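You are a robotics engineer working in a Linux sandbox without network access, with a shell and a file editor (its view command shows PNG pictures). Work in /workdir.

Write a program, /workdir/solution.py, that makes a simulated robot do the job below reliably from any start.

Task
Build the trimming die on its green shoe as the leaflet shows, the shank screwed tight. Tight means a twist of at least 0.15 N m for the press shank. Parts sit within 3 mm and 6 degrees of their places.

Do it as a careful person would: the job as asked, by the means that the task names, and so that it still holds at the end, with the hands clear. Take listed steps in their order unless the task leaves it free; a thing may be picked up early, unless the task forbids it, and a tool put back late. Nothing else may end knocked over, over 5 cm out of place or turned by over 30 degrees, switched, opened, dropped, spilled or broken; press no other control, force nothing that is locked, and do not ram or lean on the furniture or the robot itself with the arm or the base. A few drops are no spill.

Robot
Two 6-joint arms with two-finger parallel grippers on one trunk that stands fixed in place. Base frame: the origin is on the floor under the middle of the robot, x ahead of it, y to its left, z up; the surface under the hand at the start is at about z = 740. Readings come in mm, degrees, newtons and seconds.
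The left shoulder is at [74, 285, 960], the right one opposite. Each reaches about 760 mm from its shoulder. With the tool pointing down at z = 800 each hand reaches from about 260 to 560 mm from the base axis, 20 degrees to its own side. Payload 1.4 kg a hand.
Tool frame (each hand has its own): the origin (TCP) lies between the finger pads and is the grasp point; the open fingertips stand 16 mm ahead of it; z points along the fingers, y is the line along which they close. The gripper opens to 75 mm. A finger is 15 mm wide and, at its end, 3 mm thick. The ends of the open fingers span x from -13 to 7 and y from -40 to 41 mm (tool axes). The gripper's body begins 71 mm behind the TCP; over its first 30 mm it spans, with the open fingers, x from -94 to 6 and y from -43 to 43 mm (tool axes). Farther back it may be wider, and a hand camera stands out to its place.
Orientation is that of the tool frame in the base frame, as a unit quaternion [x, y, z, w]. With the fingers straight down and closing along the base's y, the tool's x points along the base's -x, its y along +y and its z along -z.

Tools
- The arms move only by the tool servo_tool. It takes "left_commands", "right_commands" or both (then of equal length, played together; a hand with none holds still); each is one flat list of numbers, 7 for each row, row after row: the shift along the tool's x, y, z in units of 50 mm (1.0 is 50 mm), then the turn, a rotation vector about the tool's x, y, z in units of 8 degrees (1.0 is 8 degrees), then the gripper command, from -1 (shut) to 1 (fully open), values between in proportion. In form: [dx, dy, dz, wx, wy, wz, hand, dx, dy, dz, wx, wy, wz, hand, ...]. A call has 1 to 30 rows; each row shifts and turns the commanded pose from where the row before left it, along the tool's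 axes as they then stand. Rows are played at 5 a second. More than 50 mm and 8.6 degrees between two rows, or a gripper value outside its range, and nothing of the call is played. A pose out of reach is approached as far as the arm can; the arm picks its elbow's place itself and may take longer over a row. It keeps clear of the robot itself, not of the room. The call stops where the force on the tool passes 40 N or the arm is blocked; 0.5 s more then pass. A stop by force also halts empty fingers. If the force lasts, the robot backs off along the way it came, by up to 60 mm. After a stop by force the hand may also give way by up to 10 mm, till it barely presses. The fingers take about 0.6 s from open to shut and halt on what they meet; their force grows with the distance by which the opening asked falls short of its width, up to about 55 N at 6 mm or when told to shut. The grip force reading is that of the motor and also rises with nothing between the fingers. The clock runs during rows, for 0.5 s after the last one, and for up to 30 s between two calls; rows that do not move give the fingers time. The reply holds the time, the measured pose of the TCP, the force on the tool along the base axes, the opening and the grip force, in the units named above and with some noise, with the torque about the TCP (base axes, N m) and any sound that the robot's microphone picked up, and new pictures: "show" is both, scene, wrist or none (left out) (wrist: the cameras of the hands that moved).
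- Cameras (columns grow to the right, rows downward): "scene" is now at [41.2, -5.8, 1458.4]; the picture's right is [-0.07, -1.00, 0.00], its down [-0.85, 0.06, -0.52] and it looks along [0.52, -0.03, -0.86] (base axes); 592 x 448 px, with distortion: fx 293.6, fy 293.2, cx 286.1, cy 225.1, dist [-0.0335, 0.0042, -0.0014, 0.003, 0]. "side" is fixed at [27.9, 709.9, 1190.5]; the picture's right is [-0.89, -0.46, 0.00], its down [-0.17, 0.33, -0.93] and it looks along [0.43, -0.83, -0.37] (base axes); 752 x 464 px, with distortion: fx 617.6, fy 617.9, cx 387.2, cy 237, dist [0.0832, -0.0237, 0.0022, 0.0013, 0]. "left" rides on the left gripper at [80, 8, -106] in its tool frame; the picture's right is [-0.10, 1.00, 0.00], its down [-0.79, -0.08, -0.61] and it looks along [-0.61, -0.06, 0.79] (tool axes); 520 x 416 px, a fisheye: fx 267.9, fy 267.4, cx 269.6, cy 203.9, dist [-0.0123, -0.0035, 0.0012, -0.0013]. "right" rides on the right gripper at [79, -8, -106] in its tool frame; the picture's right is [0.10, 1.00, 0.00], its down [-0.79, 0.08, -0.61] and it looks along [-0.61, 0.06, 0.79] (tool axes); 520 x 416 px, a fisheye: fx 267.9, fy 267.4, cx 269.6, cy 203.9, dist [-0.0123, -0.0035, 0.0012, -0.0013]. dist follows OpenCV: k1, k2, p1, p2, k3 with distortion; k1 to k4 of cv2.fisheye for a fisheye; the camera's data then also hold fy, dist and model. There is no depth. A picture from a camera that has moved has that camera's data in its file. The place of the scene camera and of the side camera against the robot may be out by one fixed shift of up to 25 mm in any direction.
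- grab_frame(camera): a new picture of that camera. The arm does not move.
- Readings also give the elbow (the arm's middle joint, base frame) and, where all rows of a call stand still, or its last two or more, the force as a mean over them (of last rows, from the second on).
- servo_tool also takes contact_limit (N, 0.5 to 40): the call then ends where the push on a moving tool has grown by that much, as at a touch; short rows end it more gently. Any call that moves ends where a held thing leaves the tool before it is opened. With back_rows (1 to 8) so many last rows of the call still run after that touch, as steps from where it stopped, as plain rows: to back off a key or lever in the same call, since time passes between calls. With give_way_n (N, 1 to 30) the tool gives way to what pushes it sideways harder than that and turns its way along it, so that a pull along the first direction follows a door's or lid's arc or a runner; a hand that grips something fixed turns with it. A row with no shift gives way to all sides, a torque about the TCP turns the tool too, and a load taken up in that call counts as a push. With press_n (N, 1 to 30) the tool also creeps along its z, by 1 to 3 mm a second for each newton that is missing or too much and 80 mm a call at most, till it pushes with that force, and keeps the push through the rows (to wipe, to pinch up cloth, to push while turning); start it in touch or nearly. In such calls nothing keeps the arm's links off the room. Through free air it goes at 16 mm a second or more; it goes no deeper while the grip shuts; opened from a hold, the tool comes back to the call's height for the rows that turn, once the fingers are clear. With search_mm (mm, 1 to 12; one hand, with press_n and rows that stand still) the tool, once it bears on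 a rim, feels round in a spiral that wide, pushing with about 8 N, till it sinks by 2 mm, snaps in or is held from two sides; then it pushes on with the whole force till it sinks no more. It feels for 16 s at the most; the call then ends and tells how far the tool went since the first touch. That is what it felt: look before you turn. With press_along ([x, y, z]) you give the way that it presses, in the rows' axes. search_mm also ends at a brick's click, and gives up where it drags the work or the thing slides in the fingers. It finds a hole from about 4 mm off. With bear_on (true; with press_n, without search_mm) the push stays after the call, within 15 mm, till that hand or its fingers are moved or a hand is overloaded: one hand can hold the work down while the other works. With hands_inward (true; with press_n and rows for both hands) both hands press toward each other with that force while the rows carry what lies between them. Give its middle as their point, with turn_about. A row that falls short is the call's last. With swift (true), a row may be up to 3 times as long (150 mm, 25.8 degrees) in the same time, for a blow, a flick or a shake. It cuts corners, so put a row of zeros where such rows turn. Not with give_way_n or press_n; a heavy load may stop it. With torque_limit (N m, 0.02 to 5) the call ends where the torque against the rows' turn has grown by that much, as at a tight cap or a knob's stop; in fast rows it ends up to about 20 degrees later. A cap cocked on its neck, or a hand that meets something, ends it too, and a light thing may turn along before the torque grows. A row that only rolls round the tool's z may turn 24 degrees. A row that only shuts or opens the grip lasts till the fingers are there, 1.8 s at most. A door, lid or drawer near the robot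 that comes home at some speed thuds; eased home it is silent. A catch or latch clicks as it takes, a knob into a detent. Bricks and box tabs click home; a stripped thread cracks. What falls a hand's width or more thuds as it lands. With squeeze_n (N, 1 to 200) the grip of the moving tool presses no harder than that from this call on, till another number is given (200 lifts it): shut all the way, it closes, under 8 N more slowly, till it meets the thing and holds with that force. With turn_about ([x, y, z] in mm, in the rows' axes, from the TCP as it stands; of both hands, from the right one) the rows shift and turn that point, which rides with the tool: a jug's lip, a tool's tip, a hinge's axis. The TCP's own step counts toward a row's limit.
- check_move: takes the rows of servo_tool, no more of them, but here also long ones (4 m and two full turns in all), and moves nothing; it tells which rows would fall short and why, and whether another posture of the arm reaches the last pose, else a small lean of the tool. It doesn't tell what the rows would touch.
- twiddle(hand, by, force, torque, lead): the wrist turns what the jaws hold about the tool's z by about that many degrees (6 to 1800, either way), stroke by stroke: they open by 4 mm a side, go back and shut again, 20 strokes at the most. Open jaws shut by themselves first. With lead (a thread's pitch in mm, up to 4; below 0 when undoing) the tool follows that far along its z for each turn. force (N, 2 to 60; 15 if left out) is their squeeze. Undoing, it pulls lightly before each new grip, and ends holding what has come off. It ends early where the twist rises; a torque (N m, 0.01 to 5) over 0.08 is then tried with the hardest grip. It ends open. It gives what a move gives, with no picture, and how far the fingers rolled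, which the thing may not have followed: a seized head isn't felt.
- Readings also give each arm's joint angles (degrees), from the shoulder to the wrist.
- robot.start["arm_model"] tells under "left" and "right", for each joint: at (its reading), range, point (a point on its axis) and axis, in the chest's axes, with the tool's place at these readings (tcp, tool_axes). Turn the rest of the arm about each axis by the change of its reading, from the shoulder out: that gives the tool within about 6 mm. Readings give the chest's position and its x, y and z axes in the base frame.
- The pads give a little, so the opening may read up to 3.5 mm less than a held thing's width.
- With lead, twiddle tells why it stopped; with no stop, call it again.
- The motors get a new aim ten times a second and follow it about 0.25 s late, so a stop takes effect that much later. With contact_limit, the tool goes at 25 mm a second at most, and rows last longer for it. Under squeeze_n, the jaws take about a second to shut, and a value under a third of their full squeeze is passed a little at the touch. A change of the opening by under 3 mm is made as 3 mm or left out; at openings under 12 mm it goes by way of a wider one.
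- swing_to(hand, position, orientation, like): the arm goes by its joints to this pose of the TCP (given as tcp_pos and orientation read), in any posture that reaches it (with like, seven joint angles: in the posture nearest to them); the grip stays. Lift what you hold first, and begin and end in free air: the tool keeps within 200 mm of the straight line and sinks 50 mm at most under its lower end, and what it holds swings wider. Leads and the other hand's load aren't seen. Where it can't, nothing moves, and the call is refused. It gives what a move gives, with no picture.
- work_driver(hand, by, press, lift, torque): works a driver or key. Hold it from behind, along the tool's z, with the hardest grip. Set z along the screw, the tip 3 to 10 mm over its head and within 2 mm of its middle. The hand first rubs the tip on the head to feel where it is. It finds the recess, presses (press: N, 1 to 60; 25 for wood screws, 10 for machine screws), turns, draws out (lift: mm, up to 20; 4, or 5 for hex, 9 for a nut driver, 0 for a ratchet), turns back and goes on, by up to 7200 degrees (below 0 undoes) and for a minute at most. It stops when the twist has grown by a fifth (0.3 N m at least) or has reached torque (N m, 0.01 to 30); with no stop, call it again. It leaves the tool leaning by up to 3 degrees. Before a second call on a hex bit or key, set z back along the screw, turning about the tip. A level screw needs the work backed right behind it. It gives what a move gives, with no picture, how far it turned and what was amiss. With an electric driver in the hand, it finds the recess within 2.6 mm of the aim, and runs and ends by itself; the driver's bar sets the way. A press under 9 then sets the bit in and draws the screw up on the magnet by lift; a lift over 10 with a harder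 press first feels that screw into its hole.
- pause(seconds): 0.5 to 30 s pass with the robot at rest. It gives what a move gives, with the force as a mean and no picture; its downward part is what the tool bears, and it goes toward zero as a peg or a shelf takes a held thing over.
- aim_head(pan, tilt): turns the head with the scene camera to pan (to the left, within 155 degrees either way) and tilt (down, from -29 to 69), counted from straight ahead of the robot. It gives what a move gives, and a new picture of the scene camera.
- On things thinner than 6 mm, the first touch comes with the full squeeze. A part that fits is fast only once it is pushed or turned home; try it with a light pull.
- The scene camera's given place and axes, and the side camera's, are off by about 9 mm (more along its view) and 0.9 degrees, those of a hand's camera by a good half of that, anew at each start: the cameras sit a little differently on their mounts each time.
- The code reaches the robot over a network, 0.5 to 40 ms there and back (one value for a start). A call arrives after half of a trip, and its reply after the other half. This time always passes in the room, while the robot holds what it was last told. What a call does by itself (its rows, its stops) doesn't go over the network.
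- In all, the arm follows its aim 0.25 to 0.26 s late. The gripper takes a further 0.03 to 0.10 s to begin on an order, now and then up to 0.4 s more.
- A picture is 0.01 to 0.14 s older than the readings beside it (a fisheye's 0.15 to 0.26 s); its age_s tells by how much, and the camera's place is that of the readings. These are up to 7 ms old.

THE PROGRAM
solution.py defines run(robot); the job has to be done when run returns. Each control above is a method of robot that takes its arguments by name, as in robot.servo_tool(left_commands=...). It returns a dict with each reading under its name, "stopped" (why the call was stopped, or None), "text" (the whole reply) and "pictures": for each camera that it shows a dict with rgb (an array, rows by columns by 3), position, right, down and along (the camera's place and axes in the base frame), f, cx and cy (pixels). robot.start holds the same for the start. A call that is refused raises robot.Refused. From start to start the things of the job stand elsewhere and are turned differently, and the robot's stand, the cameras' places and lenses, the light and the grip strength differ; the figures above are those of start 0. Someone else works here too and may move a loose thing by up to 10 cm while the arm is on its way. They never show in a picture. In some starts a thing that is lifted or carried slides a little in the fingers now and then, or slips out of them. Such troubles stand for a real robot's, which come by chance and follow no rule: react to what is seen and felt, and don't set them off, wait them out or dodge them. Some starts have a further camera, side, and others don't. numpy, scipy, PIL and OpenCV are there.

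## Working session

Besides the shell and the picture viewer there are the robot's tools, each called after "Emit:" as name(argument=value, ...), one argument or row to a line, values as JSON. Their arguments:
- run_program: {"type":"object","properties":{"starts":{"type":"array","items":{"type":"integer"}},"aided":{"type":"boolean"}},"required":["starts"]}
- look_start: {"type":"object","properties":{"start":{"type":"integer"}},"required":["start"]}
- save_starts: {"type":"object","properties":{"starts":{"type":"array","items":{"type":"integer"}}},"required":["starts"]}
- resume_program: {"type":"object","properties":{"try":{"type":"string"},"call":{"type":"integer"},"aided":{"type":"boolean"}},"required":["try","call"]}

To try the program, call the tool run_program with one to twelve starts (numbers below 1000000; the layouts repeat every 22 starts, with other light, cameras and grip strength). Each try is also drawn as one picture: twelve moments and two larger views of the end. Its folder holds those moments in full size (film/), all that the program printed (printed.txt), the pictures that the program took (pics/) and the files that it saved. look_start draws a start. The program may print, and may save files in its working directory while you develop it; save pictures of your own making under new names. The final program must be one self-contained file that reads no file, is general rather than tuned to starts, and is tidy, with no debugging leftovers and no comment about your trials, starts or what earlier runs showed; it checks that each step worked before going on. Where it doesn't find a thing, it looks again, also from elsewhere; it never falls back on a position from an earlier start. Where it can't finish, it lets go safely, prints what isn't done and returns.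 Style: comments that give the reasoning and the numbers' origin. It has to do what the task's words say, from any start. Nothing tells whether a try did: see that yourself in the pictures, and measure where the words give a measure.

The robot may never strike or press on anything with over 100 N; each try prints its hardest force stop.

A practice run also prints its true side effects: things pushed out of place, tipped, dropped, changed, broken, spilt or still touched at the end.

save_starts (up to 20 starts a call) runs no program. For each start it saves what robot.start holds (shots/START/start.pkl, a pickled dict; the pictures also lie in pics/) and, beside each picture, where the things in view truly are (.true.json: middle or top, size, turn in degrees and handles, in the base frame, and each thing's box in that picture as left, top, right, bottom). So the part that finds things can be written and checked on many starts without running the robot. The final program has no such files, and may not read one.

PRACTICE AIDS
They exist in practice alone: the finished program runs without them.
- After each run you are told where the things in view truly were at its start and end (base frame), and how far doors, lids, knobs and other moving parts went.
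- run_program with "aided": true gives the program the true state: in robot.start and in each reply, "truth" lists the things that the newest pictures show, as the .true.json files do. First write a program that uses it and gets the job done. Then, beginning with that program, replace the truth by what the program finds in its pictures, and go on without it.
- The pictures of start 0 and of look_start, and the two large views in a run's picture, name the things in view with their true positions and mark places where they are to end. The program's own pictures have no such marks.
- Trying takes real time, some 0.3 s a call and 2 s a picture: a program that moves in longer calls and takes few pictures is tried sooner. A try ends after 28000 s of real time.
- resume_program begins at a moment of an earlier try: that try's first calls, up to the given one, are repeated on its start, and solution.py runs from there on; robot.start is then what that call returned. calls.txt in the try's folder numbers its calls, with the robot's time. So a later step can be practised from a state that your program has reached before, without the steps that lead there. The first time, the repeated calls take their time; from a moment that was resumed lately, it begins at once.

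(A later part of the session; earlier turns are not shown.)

```bash
cd /workdir && ls -la . src dev tmp | head -100 && wc -l src/*.py
```

```text
.:
total 60
drwxr-xr-x 11 agent agent 4096 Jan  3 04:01 .
drwxr-xr-x 22 root  root  4096 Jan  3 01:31 ..
drwxr-xr-x  2 agent agent 4096 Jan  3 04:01 __pycache__
-rw-r--r--  1 agent agent  482 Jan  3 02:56 build.py
-rw-r--r--  1 agent agent  362 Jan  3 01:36 common.py
drwxr-xr-x  3 agent agent 4096 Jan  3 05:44 dev
drwxr-xr-x  3 agent agent 4096 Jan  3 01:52 lib
drwxr-xr-x  2 agent agent 4096 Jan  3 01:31 pics
drwxr-xr-x 39 agent agent 4096 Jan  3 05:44 runs
drwxr-xr-x 28 agent agent 4096 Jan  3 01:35 shots
-rw-r--r--  1 agent agent  116 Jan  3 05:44 solution.py
drwxr-xr-x  2 agent agent 4096 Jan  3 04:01 src
drwxr-xr-x  3 agent agent 4096 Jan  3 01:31 start0
drwxr-xr-x  2 agent agent 4096 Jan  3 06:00 tmp

dev:
total 108
drwxr-xr-x  3 agent agent  4096 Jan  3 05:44 .
drwxr-xr-x 11 agent agent  4096 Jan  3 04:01 ..
drwxr-xr-x  2 agent agent  4096 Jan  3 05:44 __pycache__
-rw-r--r--  1 agent agent  2249 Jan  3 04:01 ck.py
-rw-r--r--  1 agent agent  4052 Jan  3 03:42 data.py
-rw-r--r--  1 agent agent  4754 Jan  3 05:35 e1.py
-rw-r--r--  1 agent agent  1740 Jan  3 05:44 e2.py
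-rw-r--r--  1 agent agent  2442 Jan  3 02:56 harness.py
-rw-r--r--  1 agent agent   487 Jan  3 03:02 mont.py
-rw-r--r--  1 agent agent 57947 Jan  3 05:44 sol.py
-rw-r--r--  1 agent agent  2451 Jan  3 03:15 survey.py
-rw-r--r--  1 agent agent   893 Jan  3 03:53 tw.py

src:
total 80
drwxr-xr-x  2 agent agent  4096 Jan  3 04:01 .
drwxr-xr-x 11 agent agent  4096 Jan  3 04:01 ..
-rw-r--r--  1 agent agent  8980 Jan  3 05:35 a_geom.py
-rw-r--r--  1 agent agent 14803 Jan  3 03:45 b_vision.py
-rw-r--r--  1 agent agent 14984 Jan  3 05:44 c_arm.py
-rw-r--r--  1 agent agent  4589 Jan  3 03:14 d_space.py
-rw-r--r--  1 agent agent  6627 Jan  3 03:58 e_parts.py
-rw-r--r--  1 agent agent  1312 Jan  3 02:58 f_find.py
-rw-r--r--  1 agent agent  3197 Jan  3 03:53 g_plan.py
-rw-r--r--  1 agent agent  3441 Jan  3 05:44 h_job.py

tmp:
total 18504
drwxr-xr-x  2 agent agent    4096 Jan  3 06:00 .
drwxr-xr-x 11 agent agent    4096 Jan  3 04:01 ..
-rw-r--r--  1 agent agent  854655 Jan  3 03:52 a.png
-rw-r--r--  1 agent agent 2684924 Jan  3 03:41 b.png
-rw-r--r--  1 agent agent     971 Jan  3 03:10 c1.py
-rw-r--r--  1 agent agent    2016 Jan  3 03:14 c2.py
-rw-r--r--  1 agent agent    2611 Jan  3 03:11 c3.py
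-rw-r--r--  1 agent agent     670 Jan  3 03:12 c4.py
-rw-r--r--  1 agent agent    1974 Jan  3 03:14 c5.py
-rw-r--r--  1 agent agent    1271 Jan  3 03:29 c6.py
-rw-r--r--  1 agent agent     834 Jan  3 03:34 d1.py
-rw-r--r--  1 agent agent    1360 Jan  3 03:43 d2.py
-rw-r--r--  1 agent agent    3018 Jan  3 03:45 d3.py
-rw-r--r--  1 agent agent    2172 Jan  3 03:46 d4.py
-rw-r--r--  1 agent agent     418 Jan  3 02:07 g0.py
-rw-r--r--  1 agent agent    1187 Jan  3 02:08 g1.py
-rw-r--r--  1 agent agent    1599 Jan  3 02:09 g2.py
-rw-r--r--  1 agent agent    1089 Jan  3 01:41 k0.py
-rw-r--r--  1 agent agent     771 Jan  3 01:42 k1.py
-rw-r--r--  1 agent agent     839 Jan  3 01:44 k2.py
-rw-r--r--  1 agent agent    1081 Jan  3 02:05 k3.py
-rw-r--r--  1 agent agent     227 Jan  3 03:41 m1.py
-rw-r--r--  1 agent agent     657 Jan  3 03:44 m2.py
-rw-r--r--  1 agent agent    1521 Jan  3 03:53 p1.py
-rw-r--r--  1 agent agent  239090 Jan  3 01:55 pnp.pkl
-rw-r--r--  1 agent agent     998 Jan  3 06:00 r1.py
-rw-r--r--  1 agent agent  143423 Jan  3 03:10 recs.pkl
-rw-r--r--  1 agent agent    1342 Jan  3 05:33 s1.py
-rw-r--r--  1 agent agent     732 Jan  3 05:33 s2.py
-rw-r--r--  1 agent agent    1801 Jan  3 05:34 s3.py
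-rw-r--r--  1 agent agent 3248239 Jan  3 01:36 side0.png
-rw-r--r--  1 agent agent 3225186 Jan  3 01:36 side1.png
-rw-r--r--  1 agent agent 3274730 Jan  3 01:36 side2.png
-rw-r--r--  1 agent agent 3141763 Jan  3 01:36 side3.png
-rw-r--r--  1 agent agent 1987018 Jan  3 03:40 survey.pkl
-rw-r--r--  1 agent agent     685 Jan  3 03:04 t.py
-rw-r--r--  1 agent agent     683 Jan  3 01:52 v0.py
-rw-r--r--  1 agent agent    3550 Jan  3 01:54 v1.py
-rw-r--r--  1 agent agent    2454 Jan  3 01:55 v2.py
  256 src/a_geom.py
  299 src/b_vision.py
  281 src/c_arm.py
   88 src/d_space.py
  114 src/e_parts.py
   26 src/f_find.py
   65 src/g_plan.py
   75 src/h_job.py
 1204 total
```

```bash
cd /workdir && cat src/a_geom.py src/b_vision.py
```

```text
import math

import cv2
import numpy as np
from scipy.spatial import ConvexHull
from scipy.spatial.transform import Rotation

cv2.setNumThreads(1)

# ---------------------------------------------------------------------------
# Poses. Lengths are in mm and angles in degrees unless a name says otherwise.
# A pose is a 4 x 4 matrix; most helpers also take stacks of them.
# ---------------------------------------------------------------------------

UP = np.array([0.0, 0.0, 1.0])


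def norm(v):
    return np.linalg.norm(v, axis=-1)


def unit(v):
    v = np.asarray(v, float)
    return v / (norm(v)[..., None] + 1e-12)


def shift(x=0.0, y=0.0, z=0.0):
    x, y, z = np.broadcast_arrays(x, y, z)
    T = np.zeros(x.shape + (4, 4)) + np.eye(4)
    T[..., 0, 3], T[..., 1, 3], T[..., 2, 3] = x, y, z
    return T


def about(axis, degrees):
    a = np.radians(degrees)
    i, j = (axis + 1) % 3, (axis + 2) % 3
    T = np.zeros(np.shape(a) + (4, 4)) + np.eye(4)
    T[..., i, i] = T[..., j, j] = np.cos(a)
    T[..., j, i] = np.sin(a)
    T[..., i, j] = -np.sin(a)
    return T


def rx(degrees):
    return about(0, degrees)


def ry(degrees):
    return about(1, degrees)


def rz(degrees):
    return about(2, degrees)


def pose(R, p):
    T = np.eye(4)
    T[:3, :3], T[:3, 3] = R, p
    return T


def moved_to(T, p):
    """The same orientation at another place."""
    T = np.array(T)
    T[..., :3, 3] = p
    return T


def inv(T):
    out = np.array(T)
    out[..., :3, :3] = np.swapaxes(T[..., :3, :3], -1, -2)
    out[..., :3, 3] = -(T[..., None, :3, 3] @ T[..., :3, :3])[..., 0, :]
    return out


def carry(T, points):
    """Points (n x 3, or a single one) carried by a pose or by each of a stack."""
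    points = np.asarray(points, float)
    if points.ndim == 1:
        return T[..., :3, :3] @ points + T[..., :3, 3]
    return points @ np.swapaxes(T[..., :3, :3], -1, -2) + T[..., None, :3, 3]


def step_pose(d):
    """The pose for six numbers: a shift and a rotation vector in radians."""
    return pose(cv2.Rodrigues(np.array(d[3:], float))[0], d[:3])


def step_of(T):
    return np.r_[T[:3, 3], Rotation.from_matrix(T[:3, :3]).as_rotvec()]


def step_in(T):
    """The 6 x 6 matrix that restates a small step of frame T in T's parent frame."""
    R = T[:3, :3]
    return np.block([[R, np.cross(T[:3, 3], R.T).T], [np.zeros((3, 3)), R]])


def angle(a, b):
    return np.degrees(np.arccos(np.clip(np.sum(unit(a) * unit(b), -1), -1, 1)))


def heading(v):
    return np.degrees(np.arctan2(v[..., 1], v[..., 0]))


def turn_onto(a, b):
    """The shortest turn that takes direction a to direction b."""
    axis = np.cross(a, b)
    return step_pose(np.r_[0, 0, 0, unit(axis) * math.radians(angle(a, b))])


# ---------------------------------------------------------------------------
# Arm kinematics. The link lengths are those of robot.start["arm_model"] with the
# joints set to right angles; the two arms mirror each other (side is +1 or -1).
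# ---------------------------------------------------------------------------

SIDES = {"left": 1, "right": -1}
JOINT_RANGE = np.array([[-148, 173], [-88, 118], [2, 175], [-88, 88], [2, 178], [-118, 118]], float)
UPPER_ARM, FOREARM, WRIST_DROP = 264.0, (245.0, 60.0), 74.0
WRIST = np.array([-44.0, 0.0, -166.3])  # where the last two axes cross, in the tool frame
DOWN = np.diag([-1.0, 1.0, -1.0, 1.0])  # fingers down, the camera on the robot's side


def arm_base(side):
    return np.array([60.0, 300.0 * side, 960.0])


def links(side, q):
    """The frames after each of the six joints, then the tool's."""
    q = np.moveaxis(np.asarray(q, float), -1, 0)
    F = [shift(*arm_base(side)) @ rz(-side * q[0])]
    F.append(F[-1] @ shift(20) @ ry(q[1]))
    F.append(F[-1] @ shift(z=UPPER_ARM) @ ry(q[2] - 90))
    F.append(F[-1] @ shift(FOREARM[0], 0, FOREARM[1]) @ ry(q[3] - 90))
    F.append(F[-1] @ shift(z=-WRIST_DROP) @ rx(side * (q[4] - 90)))
    F.append(F[-1] @ rz(side * q[5]))
    F.append(F[-1] @ shift(*WRIST) @ DOWN)
    return F


def tool_pose(side, q):
    return links(side, q)[-1]


def joint_axes(side, F):
    return np.array([-side * F[0][:3, 2], F[1][:3, 1], F[2][:3, 1], F[3][:3, 1],
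                     side * F[4][:3, 0], side * F[5][:3, 2]])


def jacobian(side, q):
    """The tool's step, in its own axes, for one degree of each joint."""
    F = links(side, q)
    axes, R = joint_axes(side, F), F[6][:3, :3]
    levers = F[6][:3, 3] - np.array([f[:3, 3] for f in F[:6]])
    return np.radians(np.c_[np.cross(axes, levers) @ R, axes @ R].T)


# Rough link masses as (link, newtons, middle); only the shape of their torque over the postures matters.
LINK_WEIGHTS = ((1, 12.8, (0, 0, 132)), (2, 9.8, (120, 0, 50)), (3, 3.9, (0, 0, -55)),
                (4, 3.4, (0, 0, -20)), (5, 5.9, (0, 0, -80)))


def joint_torques(side, q, weights):
    """N m on each joint from forces that pull straight down."""
    F = links(side, q)
    axes, origins, torque = joint_axes(side, F), np.array([f[:3, 3] for f in F[:6]]), np.zeros(6)
    for link, newtons, middle in weights:
        lever = (carry(F[link], middle) - origins) / 1000
        torque[:link + 1] += newtons * (lever[:, 0] * axes[:, 1] - lever[:, 1] * axes[:, 0])[:link + 1]
    return torque


def joints_for(side, T):
    """Joint angles for tool poses, elbow up; NaN where the wrist is out of reach."""
    W = carry(T, WRIST) - arm_base(side)
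    swing = heading(W)
    R = rz(-swing) @ T @ DOWN  # what is left is a pitch, a sideways tilt and a roll
    pitch = np.arctan2(R[..., 0, 2], R[..., 2, 2])
    tilt = np.arcsin(np.clip(-R[..., 1, 2], -1, 1))
    roll = np.arctan2(R[..., 1, 0], R[..., 1, 1])
    r = norm(W[..., :2]) - 20 + WRIST_DROP * np.sin(pitch)
    z = W[..., 2] + WRIST_DROP * np.cos(pitch)
    a, b, c = UPPER_ARM, math.hypot(*FOREARM), np.hypot(r, z)
    with np.errstate(invalid="ignore"):
        shoulder = np.arctan2(r, z) - np.arccos((a * a + c * c - b * b) / (2 * a * c))
        elbow = np.pi - np.arccos((a * a + b * b - c * c) / (2 * a * b)) + math.atan2(FOREARM[1], FOREARM[0])
    rest = np.degrees([shoulder, elbow, pitch - shoulder - elbow + np.pi, np.pi / 2 + side * tilt, side * roll])
    return np.stack([-side * swing, *rest], -1)


def joint_room(q):
    """Degrees left to the nearest joint stop. An elbow under 26 degrees is all but straight."""
    room = np.minimum(q - JOINT_RANGE[:, 0], JOINT_RANGE[:, 1] - q).min(-1)
    return np.nan_to_num(np.minimum(room, (q[..., 2] - 26) / 2), nan=-99.0)


# ---------------------------------------------------------------------------
# Convex solids, as rows of planes (normal, offset). They serve for both
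# clearance and line of sight, and all have FACES rows so that they stack.
# ---------------------------------------------------------------------------

FACES = 14


def solid(planes):
    return np.resize(np.array(planes, float), (FACES, 4))


def box(x, y, z):
    """x, y and z are (low, high) pairs."""
    return solid([(-1, 0, 0, x[0]), (1, 0, 0, -x[1]), (0, -1, 0, y[0]), (0, 1, 0, -y[1]),
                  (0, 0, -1, z[0]), (0, 0, 1, -z[1])])


def drum(a, z, b=None, x=0.0, y=0.0):
    """An upright round (or, with b, elliptic) prism."""
    t = np.arange(FACES - 2) * 2 * np.pi / (FACES - 2)
    c, s = np.cos(t), np.sin(t)
    reach = 0.985 * np.hypot(a * c, (b or a) * s) + x * c + y * s
    return solid(np.r_[np.c_[c, s, 0 * t, -reach], [(0, 0, -1, z[0]), (0, 0, 1, -z[1])]])


def hull(points):
    return solid(np.unique(ConvexHull(points).equations.round(4), axis=0))


def placed(T, solids):
    return np.asarray(solids) @ inv(T)


def distance_to(solids, points):
    """Signed distance from each point to the nearest solid (a little short near corners)."""
    flat = np.reshape(points, (-1, 3)).astype(np.float32)
    best = np.full(len(flat), 1e3, np.float32)
    if len(solids) and len(flat):
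        low, high = flat.min(0), flat.max(0)
        apart = (solids[..., :3] @ ((low + high) / 2) + solids[..., 3]
                 - abs(solids[..., :3]) @ ((high - low) / 2)).max(1)
        for planes in solids[apart < 60].astype(np.float32):
            np.minimum(best, (planes[:, :3] @ flat.T + planes[:, 3:]).max(0), out=best)
    return best.reshape(np.shape(points)[:-1])


def hidden(solids, eye, points, grow=-0.4):
    """Whether a solid, grown by that much, stands between the eye and each point."""
    if not len(solids):
        return np.zeros(len(points), bool)
    solids = solids.astype(np.float32)
    at_eye = (solids[..., :3] @ eye + solids[..., 3] - grow).astype(np.float32)[..., None]
    at_point = solids[..., :3] @ points.T.astype(np.float32) + solids[..., 3:] - np.float32(grow)
    with np.errstate(divide="ignore", invalid="ignore"):
        crossing = at_eye / (at_eye - at_point)
    enter = np.where(at_eye > 0, np.where(at_point > 0, 2, crossing), 0).max(1)
    leave = np.where((at_eye <= 0) & (at_point > 0), crossing, 1).min(1)
    return (enter < leave).any(0)
# ---------------------------------------------------------------------------
# Shapes and their edges in a picture
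# ---------------------------------------------------------------------------

SHARP, SMOOTH, RIM = 0, 1, 2  # a corner between two faces, a line on a round wall, a hole's rim


def oval(a, b=None, x=0.0, y=0.0, start=0.0, end=360.0):
    t = np.radians(np.arange(start, end, math.copysign(10, end - start)))
    return np.c_[x + a * np.cos(t), y + (b or a) * np.sin(t)]


def oblong(x, y):
    return np.array([(x[0], y[0]), (x[1], y[0]), (x[1], y[1]), (x[0], y[1])], float)


def edge_rows(points, along, one, other, kind):
    """Edge samples: point, direction, the normals of the two faces that meet there, kind."""
    columns = [np.broadcast_to(c, np.shape(points)) for c in (points, along, one, other)]
    return np.c_[(*columns, np.full(len(points), kind))]


def prism(outline, z, hole=False, step=4.0):
    """The edge samples of an anticlockwise outline that is extruded over z = (low, high)."""
    corners = np.c_[outline, np.zeros(len(outline))]
    sides = np.roll(corners, -1, 0) - corners
    ends = np.cumsum(norm(sides))
    along = unit(sides)
    out = np.cross(along, UP) * (-1 if hole else 1)
    count = max(14, round(ends[-1] / step))
    s = (np.arange(count) + 0.5) * ends[-1] / count
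    k = np.searchsorted(ends, s)
    points = corners[k] + sides[k] + along[k] * (s - ends[k])[:, None]
    rows = [edge_rows(points + UP * level, along[k], UP * facing, out[k], RIM if hole else SHARP)
            for level, facing in zip(z, (-1, 1))]
    count = 0 if hole else round((z[1] - z[0]) / step)
    levels = z[0] + (np.arange(count) + 0.5) * (z[1] - z[0]) / max(count, 1)
    for i, corner in enumerate(corners):
        kind = SMOOTH if angle(out[i - 1], out[i]) < 35 else SHARP
        rows.append(edge_rows(corner + UP * levels[:, None], UP, out[i - 1], out[i], kind))
    return np.vstack(rows)


def turned(profile, bores=(0, 0)):
    """A turned part from its outline of (radius, z), bottom to top, and the bores in its two ends."""
    profile = np.array(profile, float)
    faces = np.vstack([(0, -1), unit(np.diff(profile, axis=0))[:, ::-1] * (1, -1), (0, 1)])
    around = lambda r, z, degrees: carry(rz(degrees), (r, 0, z))
    rows, solids = [], []
    for (r, z), one, other in zip(profile, faces, faces[1:]):
        t = np.arange(0, 360, 15.0)
        rows.append(edge_rows(around(r, z, t), around(1, 0, t + 90), around(*one, t), around(*other, t), SHARP))
    for a, b, face in zip(profile, profile[1:], faces[1:]):
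        if b[1] > a[1]:
            t, count = np.arange(0, 360, 10.0), math.ceil((b[1] - a[1]) / 3.5)
            solids.append(drum(min(a[0], b[0]), (a[1], b[1])))
            rows += [edge_rows(around(*(a + (b - a) * (k + 0.5) / count), t), around(*unit(b - a), t),
                               around(*face, t - 5), around(*face, t + 5), SMOOTH) for k in range(count)]
    for r, z, facing in zip(bores, profile[[0, -1], 1], (-1, 1)):
        if r:
            t = np.arange(0, 360, 20.0)
            rows.append(edge_rows(around(r, z, t), around(1, 0, t + 90), UP * facing, around(-1, 0, t), RIM))
    return Shape(rows, solids)


class Shape:
    def __init__(self, edges, solids):
        self.edges, self.solids = np.vstack(edges), np.reshape(solids, (-1, FACES, 4))

    def seen_from(self, eye):
        """The samples that face an eye (in the shape's frame), and which of them are outline."""
        e = self.edges
        sight = unit(eye - e[:, :3])
        one, other = (sight * e[:, 6:9]).sum(1) > 0, (sight * e[:, 9:12]).sum(1) > 0
        seen = np.choose(e[:, 12].astype(int), [one | other, one != other, one])
        seen[seen] = ~hidden(self.solids, eye, e[seen, :3])
        return e[seen], ((one != other) & (e[:, 12] != RIM))[seen]


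class Shot:
    """A picture, its lens and its camera's pose T (x to the right, y down, z along the view)."""

    def __init__(self, picture, T=None):
        self.picture, self.rgb = picture, picture["rgb"]
        self.focus = np.array([picture["f"], picture.get("fy", picture["f"])])
        self.centre = np.array([picture["cx"], picture["cy"]])
        self.dist = np.asarray(picture.get("dist", np.zeros(5)), float)
        self.fisheye = picture.get("model") == "fisheye"
        axes = np.c_[picture["right"], picture["down"], picture["along"]]
        self.T = pose(Rotation.from_matrix(axes).as_matrix(), picture["position"]) if T is None else T
        self.free = np.zeros(self.rgb.shape[:2], np.uint8)  # pixels that show the room
        self.free[3:-3, 3:-3] = 1
        self.fields = {}

    def lens(self, P):
        k = self.dist
        if self.fisheye:
            r = np.hypot(P[..., 0], P[..., 1]) + 1e-9
            t = np.arctan2(r, P[..., 2])
            s = np.minimum(t * t, 2.0)
            m = P[..., :2] * (t * (1 + s * (k[0] + s * (k[1] + s * (k[2] + s * k[3])))) / r)[..., None]
        else:
            m = P[..., :2] / np.maximum(P[..., 2:], 1e-3)
            s = np.minimum((m * m).sum(-1, keepdims=True), 3.0)
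            m = m * (1 + s * (k[0] + s * (k[1] + s * k[4])) + 2 * m @ k[3:1:-1, None]) + s * k[3:1:-1]
        return m * self.focus + self.centre

    def pixel(self, points):
        return self.lens(carry(inv(self.T), points))

    def ray(self, uv):
        """Directions in the room for pixels, by iterating the lens."""
        m = (np.asarray(uv, float) - self.centre) / self.focus
        guess = m.copy()
        for _ in range(6):
            t = norm(guess)[..., None] + 1e-9
            v = np.concatenate([guess * np.sin(t) / t, np.cos(t)] if self.fisheye else [guess, t / t], -1)
            guess += m - (self.lens(v) - self.centre) / self.focus
        return unit(v) @ self.T[:3, :3].T

    def on_level(self, uv, z):
        v = self.ray(uv)
        return self.T[:3, 3] + v * ((z - self.T[2, 3]) / v[..., 2])[..., None]

    def field(self, blur):
        """Edge direction as (cos 2a, sin 2a), times a strength that saturates at 3 % a pixel."""
        if blur not in self.fields:
            if blur:
                self.fields[blur] = cv2.GaussianBlur(self.field(0), (0, 0), blur)
            else:
                light = np.log(cv2.GaussianBlur(self.rgb.astype(np.float32), (0, 0), 0.8) + 25)
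                gx, gy = cv2.Sobel(light, -1, 1, 0) / 8, cv2.Sobel(light, -1, 0, 1) / 8
                xx, yy, xy = (np.einsum("ijk,ijk->ij", a, b) for a, b in ((gx, gx), (gy, gy), (gx, gy)))
                self.fields[0] = np.dstack([xx - yy, 2 * xy]) * (self.free / (xx + yy + 0.03 ** 2))[..., None]
        return self.fields[blur]

    def agreement(self, uv, normals, blur):
        """1 where the picture has an edge with that normal, -1 where it has one across it."""
        f, x, y = sample(self.field(blur), uv), normals[..., 0], normals[..., 1]
        return f[..., 0] * (x * x - y * y) + f[..., 1] * 2 * x * y

    def nearest_edges(self, uv, normals, reach):
        """Along each normal: the offset of the best edge within reach (pixels), and its contrast."""
        offsets = np.arange(-reach - 1, reach + 1.01, 0.5)
        line = uv[:, None] + normals[:, None] * offsets[:, None]
        along = (normals[:, ::-1] * (-1, 1))[:, None]
        if "float" not in self.fields:
            self.fields["float"] = self.rgb.astype(np.float32)
        profile = sum(sample(self.fields["float"], line + k * along) for k in (-1, 0, 1)) / 3
        profile /= profile.mean(1, keepdims=True) + 25
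        slope, offsets = norm(profile[:, 2:] - profile[:, :-2]), offsets[1:-1]
        before, here, after = slope[:, :-2], slope[:, 1:-1], slope[:, 2:]
        peaks = np.where((here >= before) & (here > after), here, 0)
        k = (np.sqrt(peaks) * np.exp(-0.8 * (offsets[1:-1] / reach) ** 2)).argmax(1)
        a, b, c, peak = (v[np.arange(len(uv)), k] for v in (before, here, after, peaks))
        return offsets[k + 1] + np.clip((a - c) / (4 * (a - 2 * b + c) - 1e-9), -0.5, 0.5), peak


def sample(image, uv):
    uv = np.asarray(uv, np.float32)
    if not uv.size:
        return np.zeros(uv.shape[:-1] + image.shape[2:], image.dtype)
    grid = uv.reshape(-1, uv.shape[-2], 2)
    return cv2.remap(image, grid, None, cv2.INTER_LINEAR).reshape(uv.shape[:-1] + image.shape[2:])


class Sight:
    """The edges of a shape at pose T as a shot would show them, less what is covered."""

    def __init__(self, shot, shape, T, blockers=()):
        self.shot, eye = shot, shot.T[:3, 3]
        edges, outline = shape.seen_from(carry(inv(T), eye))
        points = carry(T, edges[:, :3])
        seen = sample(shot.free, shot.pixel(points)) > 0
        seen[seen] = ~hidden(in_the_way(blockers, eye, points), eye, points[seen], grow=1.0)
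        self.share = seen.mean() if len(seen) else 0.0
        self.edges, self.outline = edges[seen], outline[seen]
        self.place(T)

    def project(self, T, every=1):
        """Pixels and outward normals of the samples, for a pose or a stack of poses."""
        e, to_camera = self.edges[::every], inv(self.shot.T) @ T
        uv = self.shot.lens(carry(to_camera, e[:, :3]))
        along = unit(self.shot.lens(carry(to_camera, e[:, :3] + e[:, 3:6])) - uv)
        return uv, along[..., ::-1] * (1, -1)

    def place(self, T):
        """Also works out how far each sample moves along its normal for a step of the shape."""
        self.T, points = T, self.edges[:, :3]
        self.uv, normals = self.project(T)
        nudged = self.shot.pixel(carry(T, points + 0.1 * np.eye(3)[:, None]))
        gradient = ((nudged - self.uv) * normals).sum(-1).T / 0.1
        outward = self.edges[:, 9:12] + self.edges[:, 6:9] * (self.edges[:, 12:13] != RIM)
        sign = np.where((gradient * outward).sum(1, keepdims=True) < 0, -1, 1)
        self.normals, self.slopes = normals * sign, np.c_[gradient, np.cross(points, gradient)] * sign


def in_the_way(solids, eye, points):
    """Those solids that come near the lines from the eye to a bunch of points."""
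    if not len(solids) or not len(points):
        return ()
    middle = points.mean(0)
    line = np.linspace(middle, eye, 24)
    apart = (solids[..., :3] @ line.T + solids[..., 3:]).max(1).min(1)
    return solids[apart < norm(points - middle).max() + norm(eye - middle) / 46 + 2]


def spread(*sigmas):
    """The covariance of a step, from three sigmas in mm and three in degrees."""
    return np.diag((np.array(sigmas) * np.repeat([1, np.pi / 180], 3)) ** 2 + 1e-12)


def steps_poses(d):
    T = shift(*d[:, :3].T)
    T[:, :3, :3] = Rotation.from_rotvec(d[:, 3:]).as_matrix()
    return T


class Fit:
    """A shape fitted to one shot, beginning with a pose T that is as uncertain as cov.

    What the picture tells is kept as rows @ step = values with unit noise, where step leads
    from T to the true pose; Kalman filters take it in that form.
    """

    def __init__(self, shot, shape, T, cov, blockers=()):
        self.T, self.score, self.count, self.share = T, 0.0, 0, 0.0
        self.rows, self.values = np.zeros((0, 6)), np.zeros(0)
        sight = Sight(shot, shape, T, blockers)
        if len(sight.edges) < 10:
            return
        for step in self.first_guesses(sight, cov):
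            self.refine(Sight(shot, shape, T @ step_pose(step), blockers), T, cov, step)

    @staticmethod
    def first_guesses(sight, cov):
        """Tries poses about 2 pixels apart, out to 2.5 sigma, on the blurred edge field."""
        root = np.linalg.cholesky(cov + 1e-12 * np.eye(6))
        _, pixels, ways = np.linalg.svd(sight.slopes @ root / math.sqrt(len(sight.edges)), full_matrices=False)
        if pixels[0] < 0.8:
            return [np.zeros(6)]
        count = int(np.clip(np.prod(np.maximum(2.5 * pixels, 1)), 40, 8000))
        tries = np.random.default_rng(0).uniform(-2.5, 2.5, (count, 6)) * (pixels > 0.4)
        tries[0] = 0
        steps = tries @ ways @ root.T
        every = max(1, len(sight.edges) // 70)
        blur = 1.5 if count < 8000 else 2.5
        scores = np.concatenate([sight.shot.agreement(*sight.project(sight.T @ steps_poses(part), every), blur).mean(1)
                                 for part in np.array_split(steps, count // 1000 + 1)])
        scores -= 0.004 * (tries ** 2).sum(1)
        best = []
        for _ in range(2 + count // 2000):
            k = scores.argmax()
            best.append(steps[k])
            scores[norm((tries - tries[k]) * pixels) < 2] = -9
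        return best

    def refine(self, sight, T, cov, step):
        if len(sight.edges) < 10:
            return
        # Neighbouring samples share their errors: count no more than 60 of them, at 0.35 pixels.
        trust = min(1.0, 60 / len(sight.edges)) / 0.35 ** 2
        prior = np.linalg.inv(cov + 1e-12 * np.eye(6))
        for reach in (4, 3, 2, 2):
            offsets, contrast = sight.shot.nearest_edges(sight.uv, sight.normals, reach)
            J, wanted = sight.slopes, offsets + sight.slopes @ step
            for tolerance in (0.6 * reach, 0.4 * reach, 0.3 * reach):
                weights = trust * np.clip(contrast / 0.06, 0, 1) ** 2 / (1 + ((wanted - J @ step) / tolerance) ** 2) ** 2
                step = np.linalg.solve((J.T * weights) @ J + prior, (J.T * weights) @ wanted)
            sight.place(T @ step_pose(step))
        near = np.exp(-((wanted - J @ step) / 1.0) ** 2) * (contrast > 0)
        score = np.mean(near * np.maximum(sight.shot.agreement(sight.uv, sight.normals, 0), 0))
        score -= 0.002 * step @ prior @ step
        if score > self.score:
            factor = np.linalg.qr(np.c_[J, wanted] * np.sqrt(weights)[:, None], mode="r")[:6]
            self.rows, self.values = factor[:, :6], factor[:, 6]
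            self.T, self.score, self.count, self.share, self.sight = sight.T, score, len(J), sight.share, sight


def kalman(P, H, values, noise):
    """The correction of a state with covariance P, its new covariance, and the surprise (chi squared)."""
    S = H @ P @ H.T + noise
    gain = np.linalg.solve(S, H @ P).T
    P = P - gain @ H @ P
    return gain @ values, (P + P.T) / 2, values @ np.linalg.solve(S, values)


def locate(shots, shape, T, cov, blockers=(), noise=(0.4, 0.4, 0.4, 0.1, 0.1, 0.1)):
    """A shape's pose from several shots, one after the other; with its covariance and each fit's score."""
    scores = []
    for shot in shots:
        between = step_in(inv(T) @ moved_to(shot.T, T[:3, 3]))
        wobble = between @ spread(*noise) @ between.T
        fit = Fit(shot, shape, T, cov + wobble, blockers)
        scores.append(fit.score if fit.count else np.nan)
        if fit.score > 0.2:
            step, cov, _ = kalman(cov, fit.rows, fit.values, np.eye(6) + fit.rows @ wobble @ fit.rows.T)
            T = T @ step_pose(step)
    return T, cov, np.array(scores)
```

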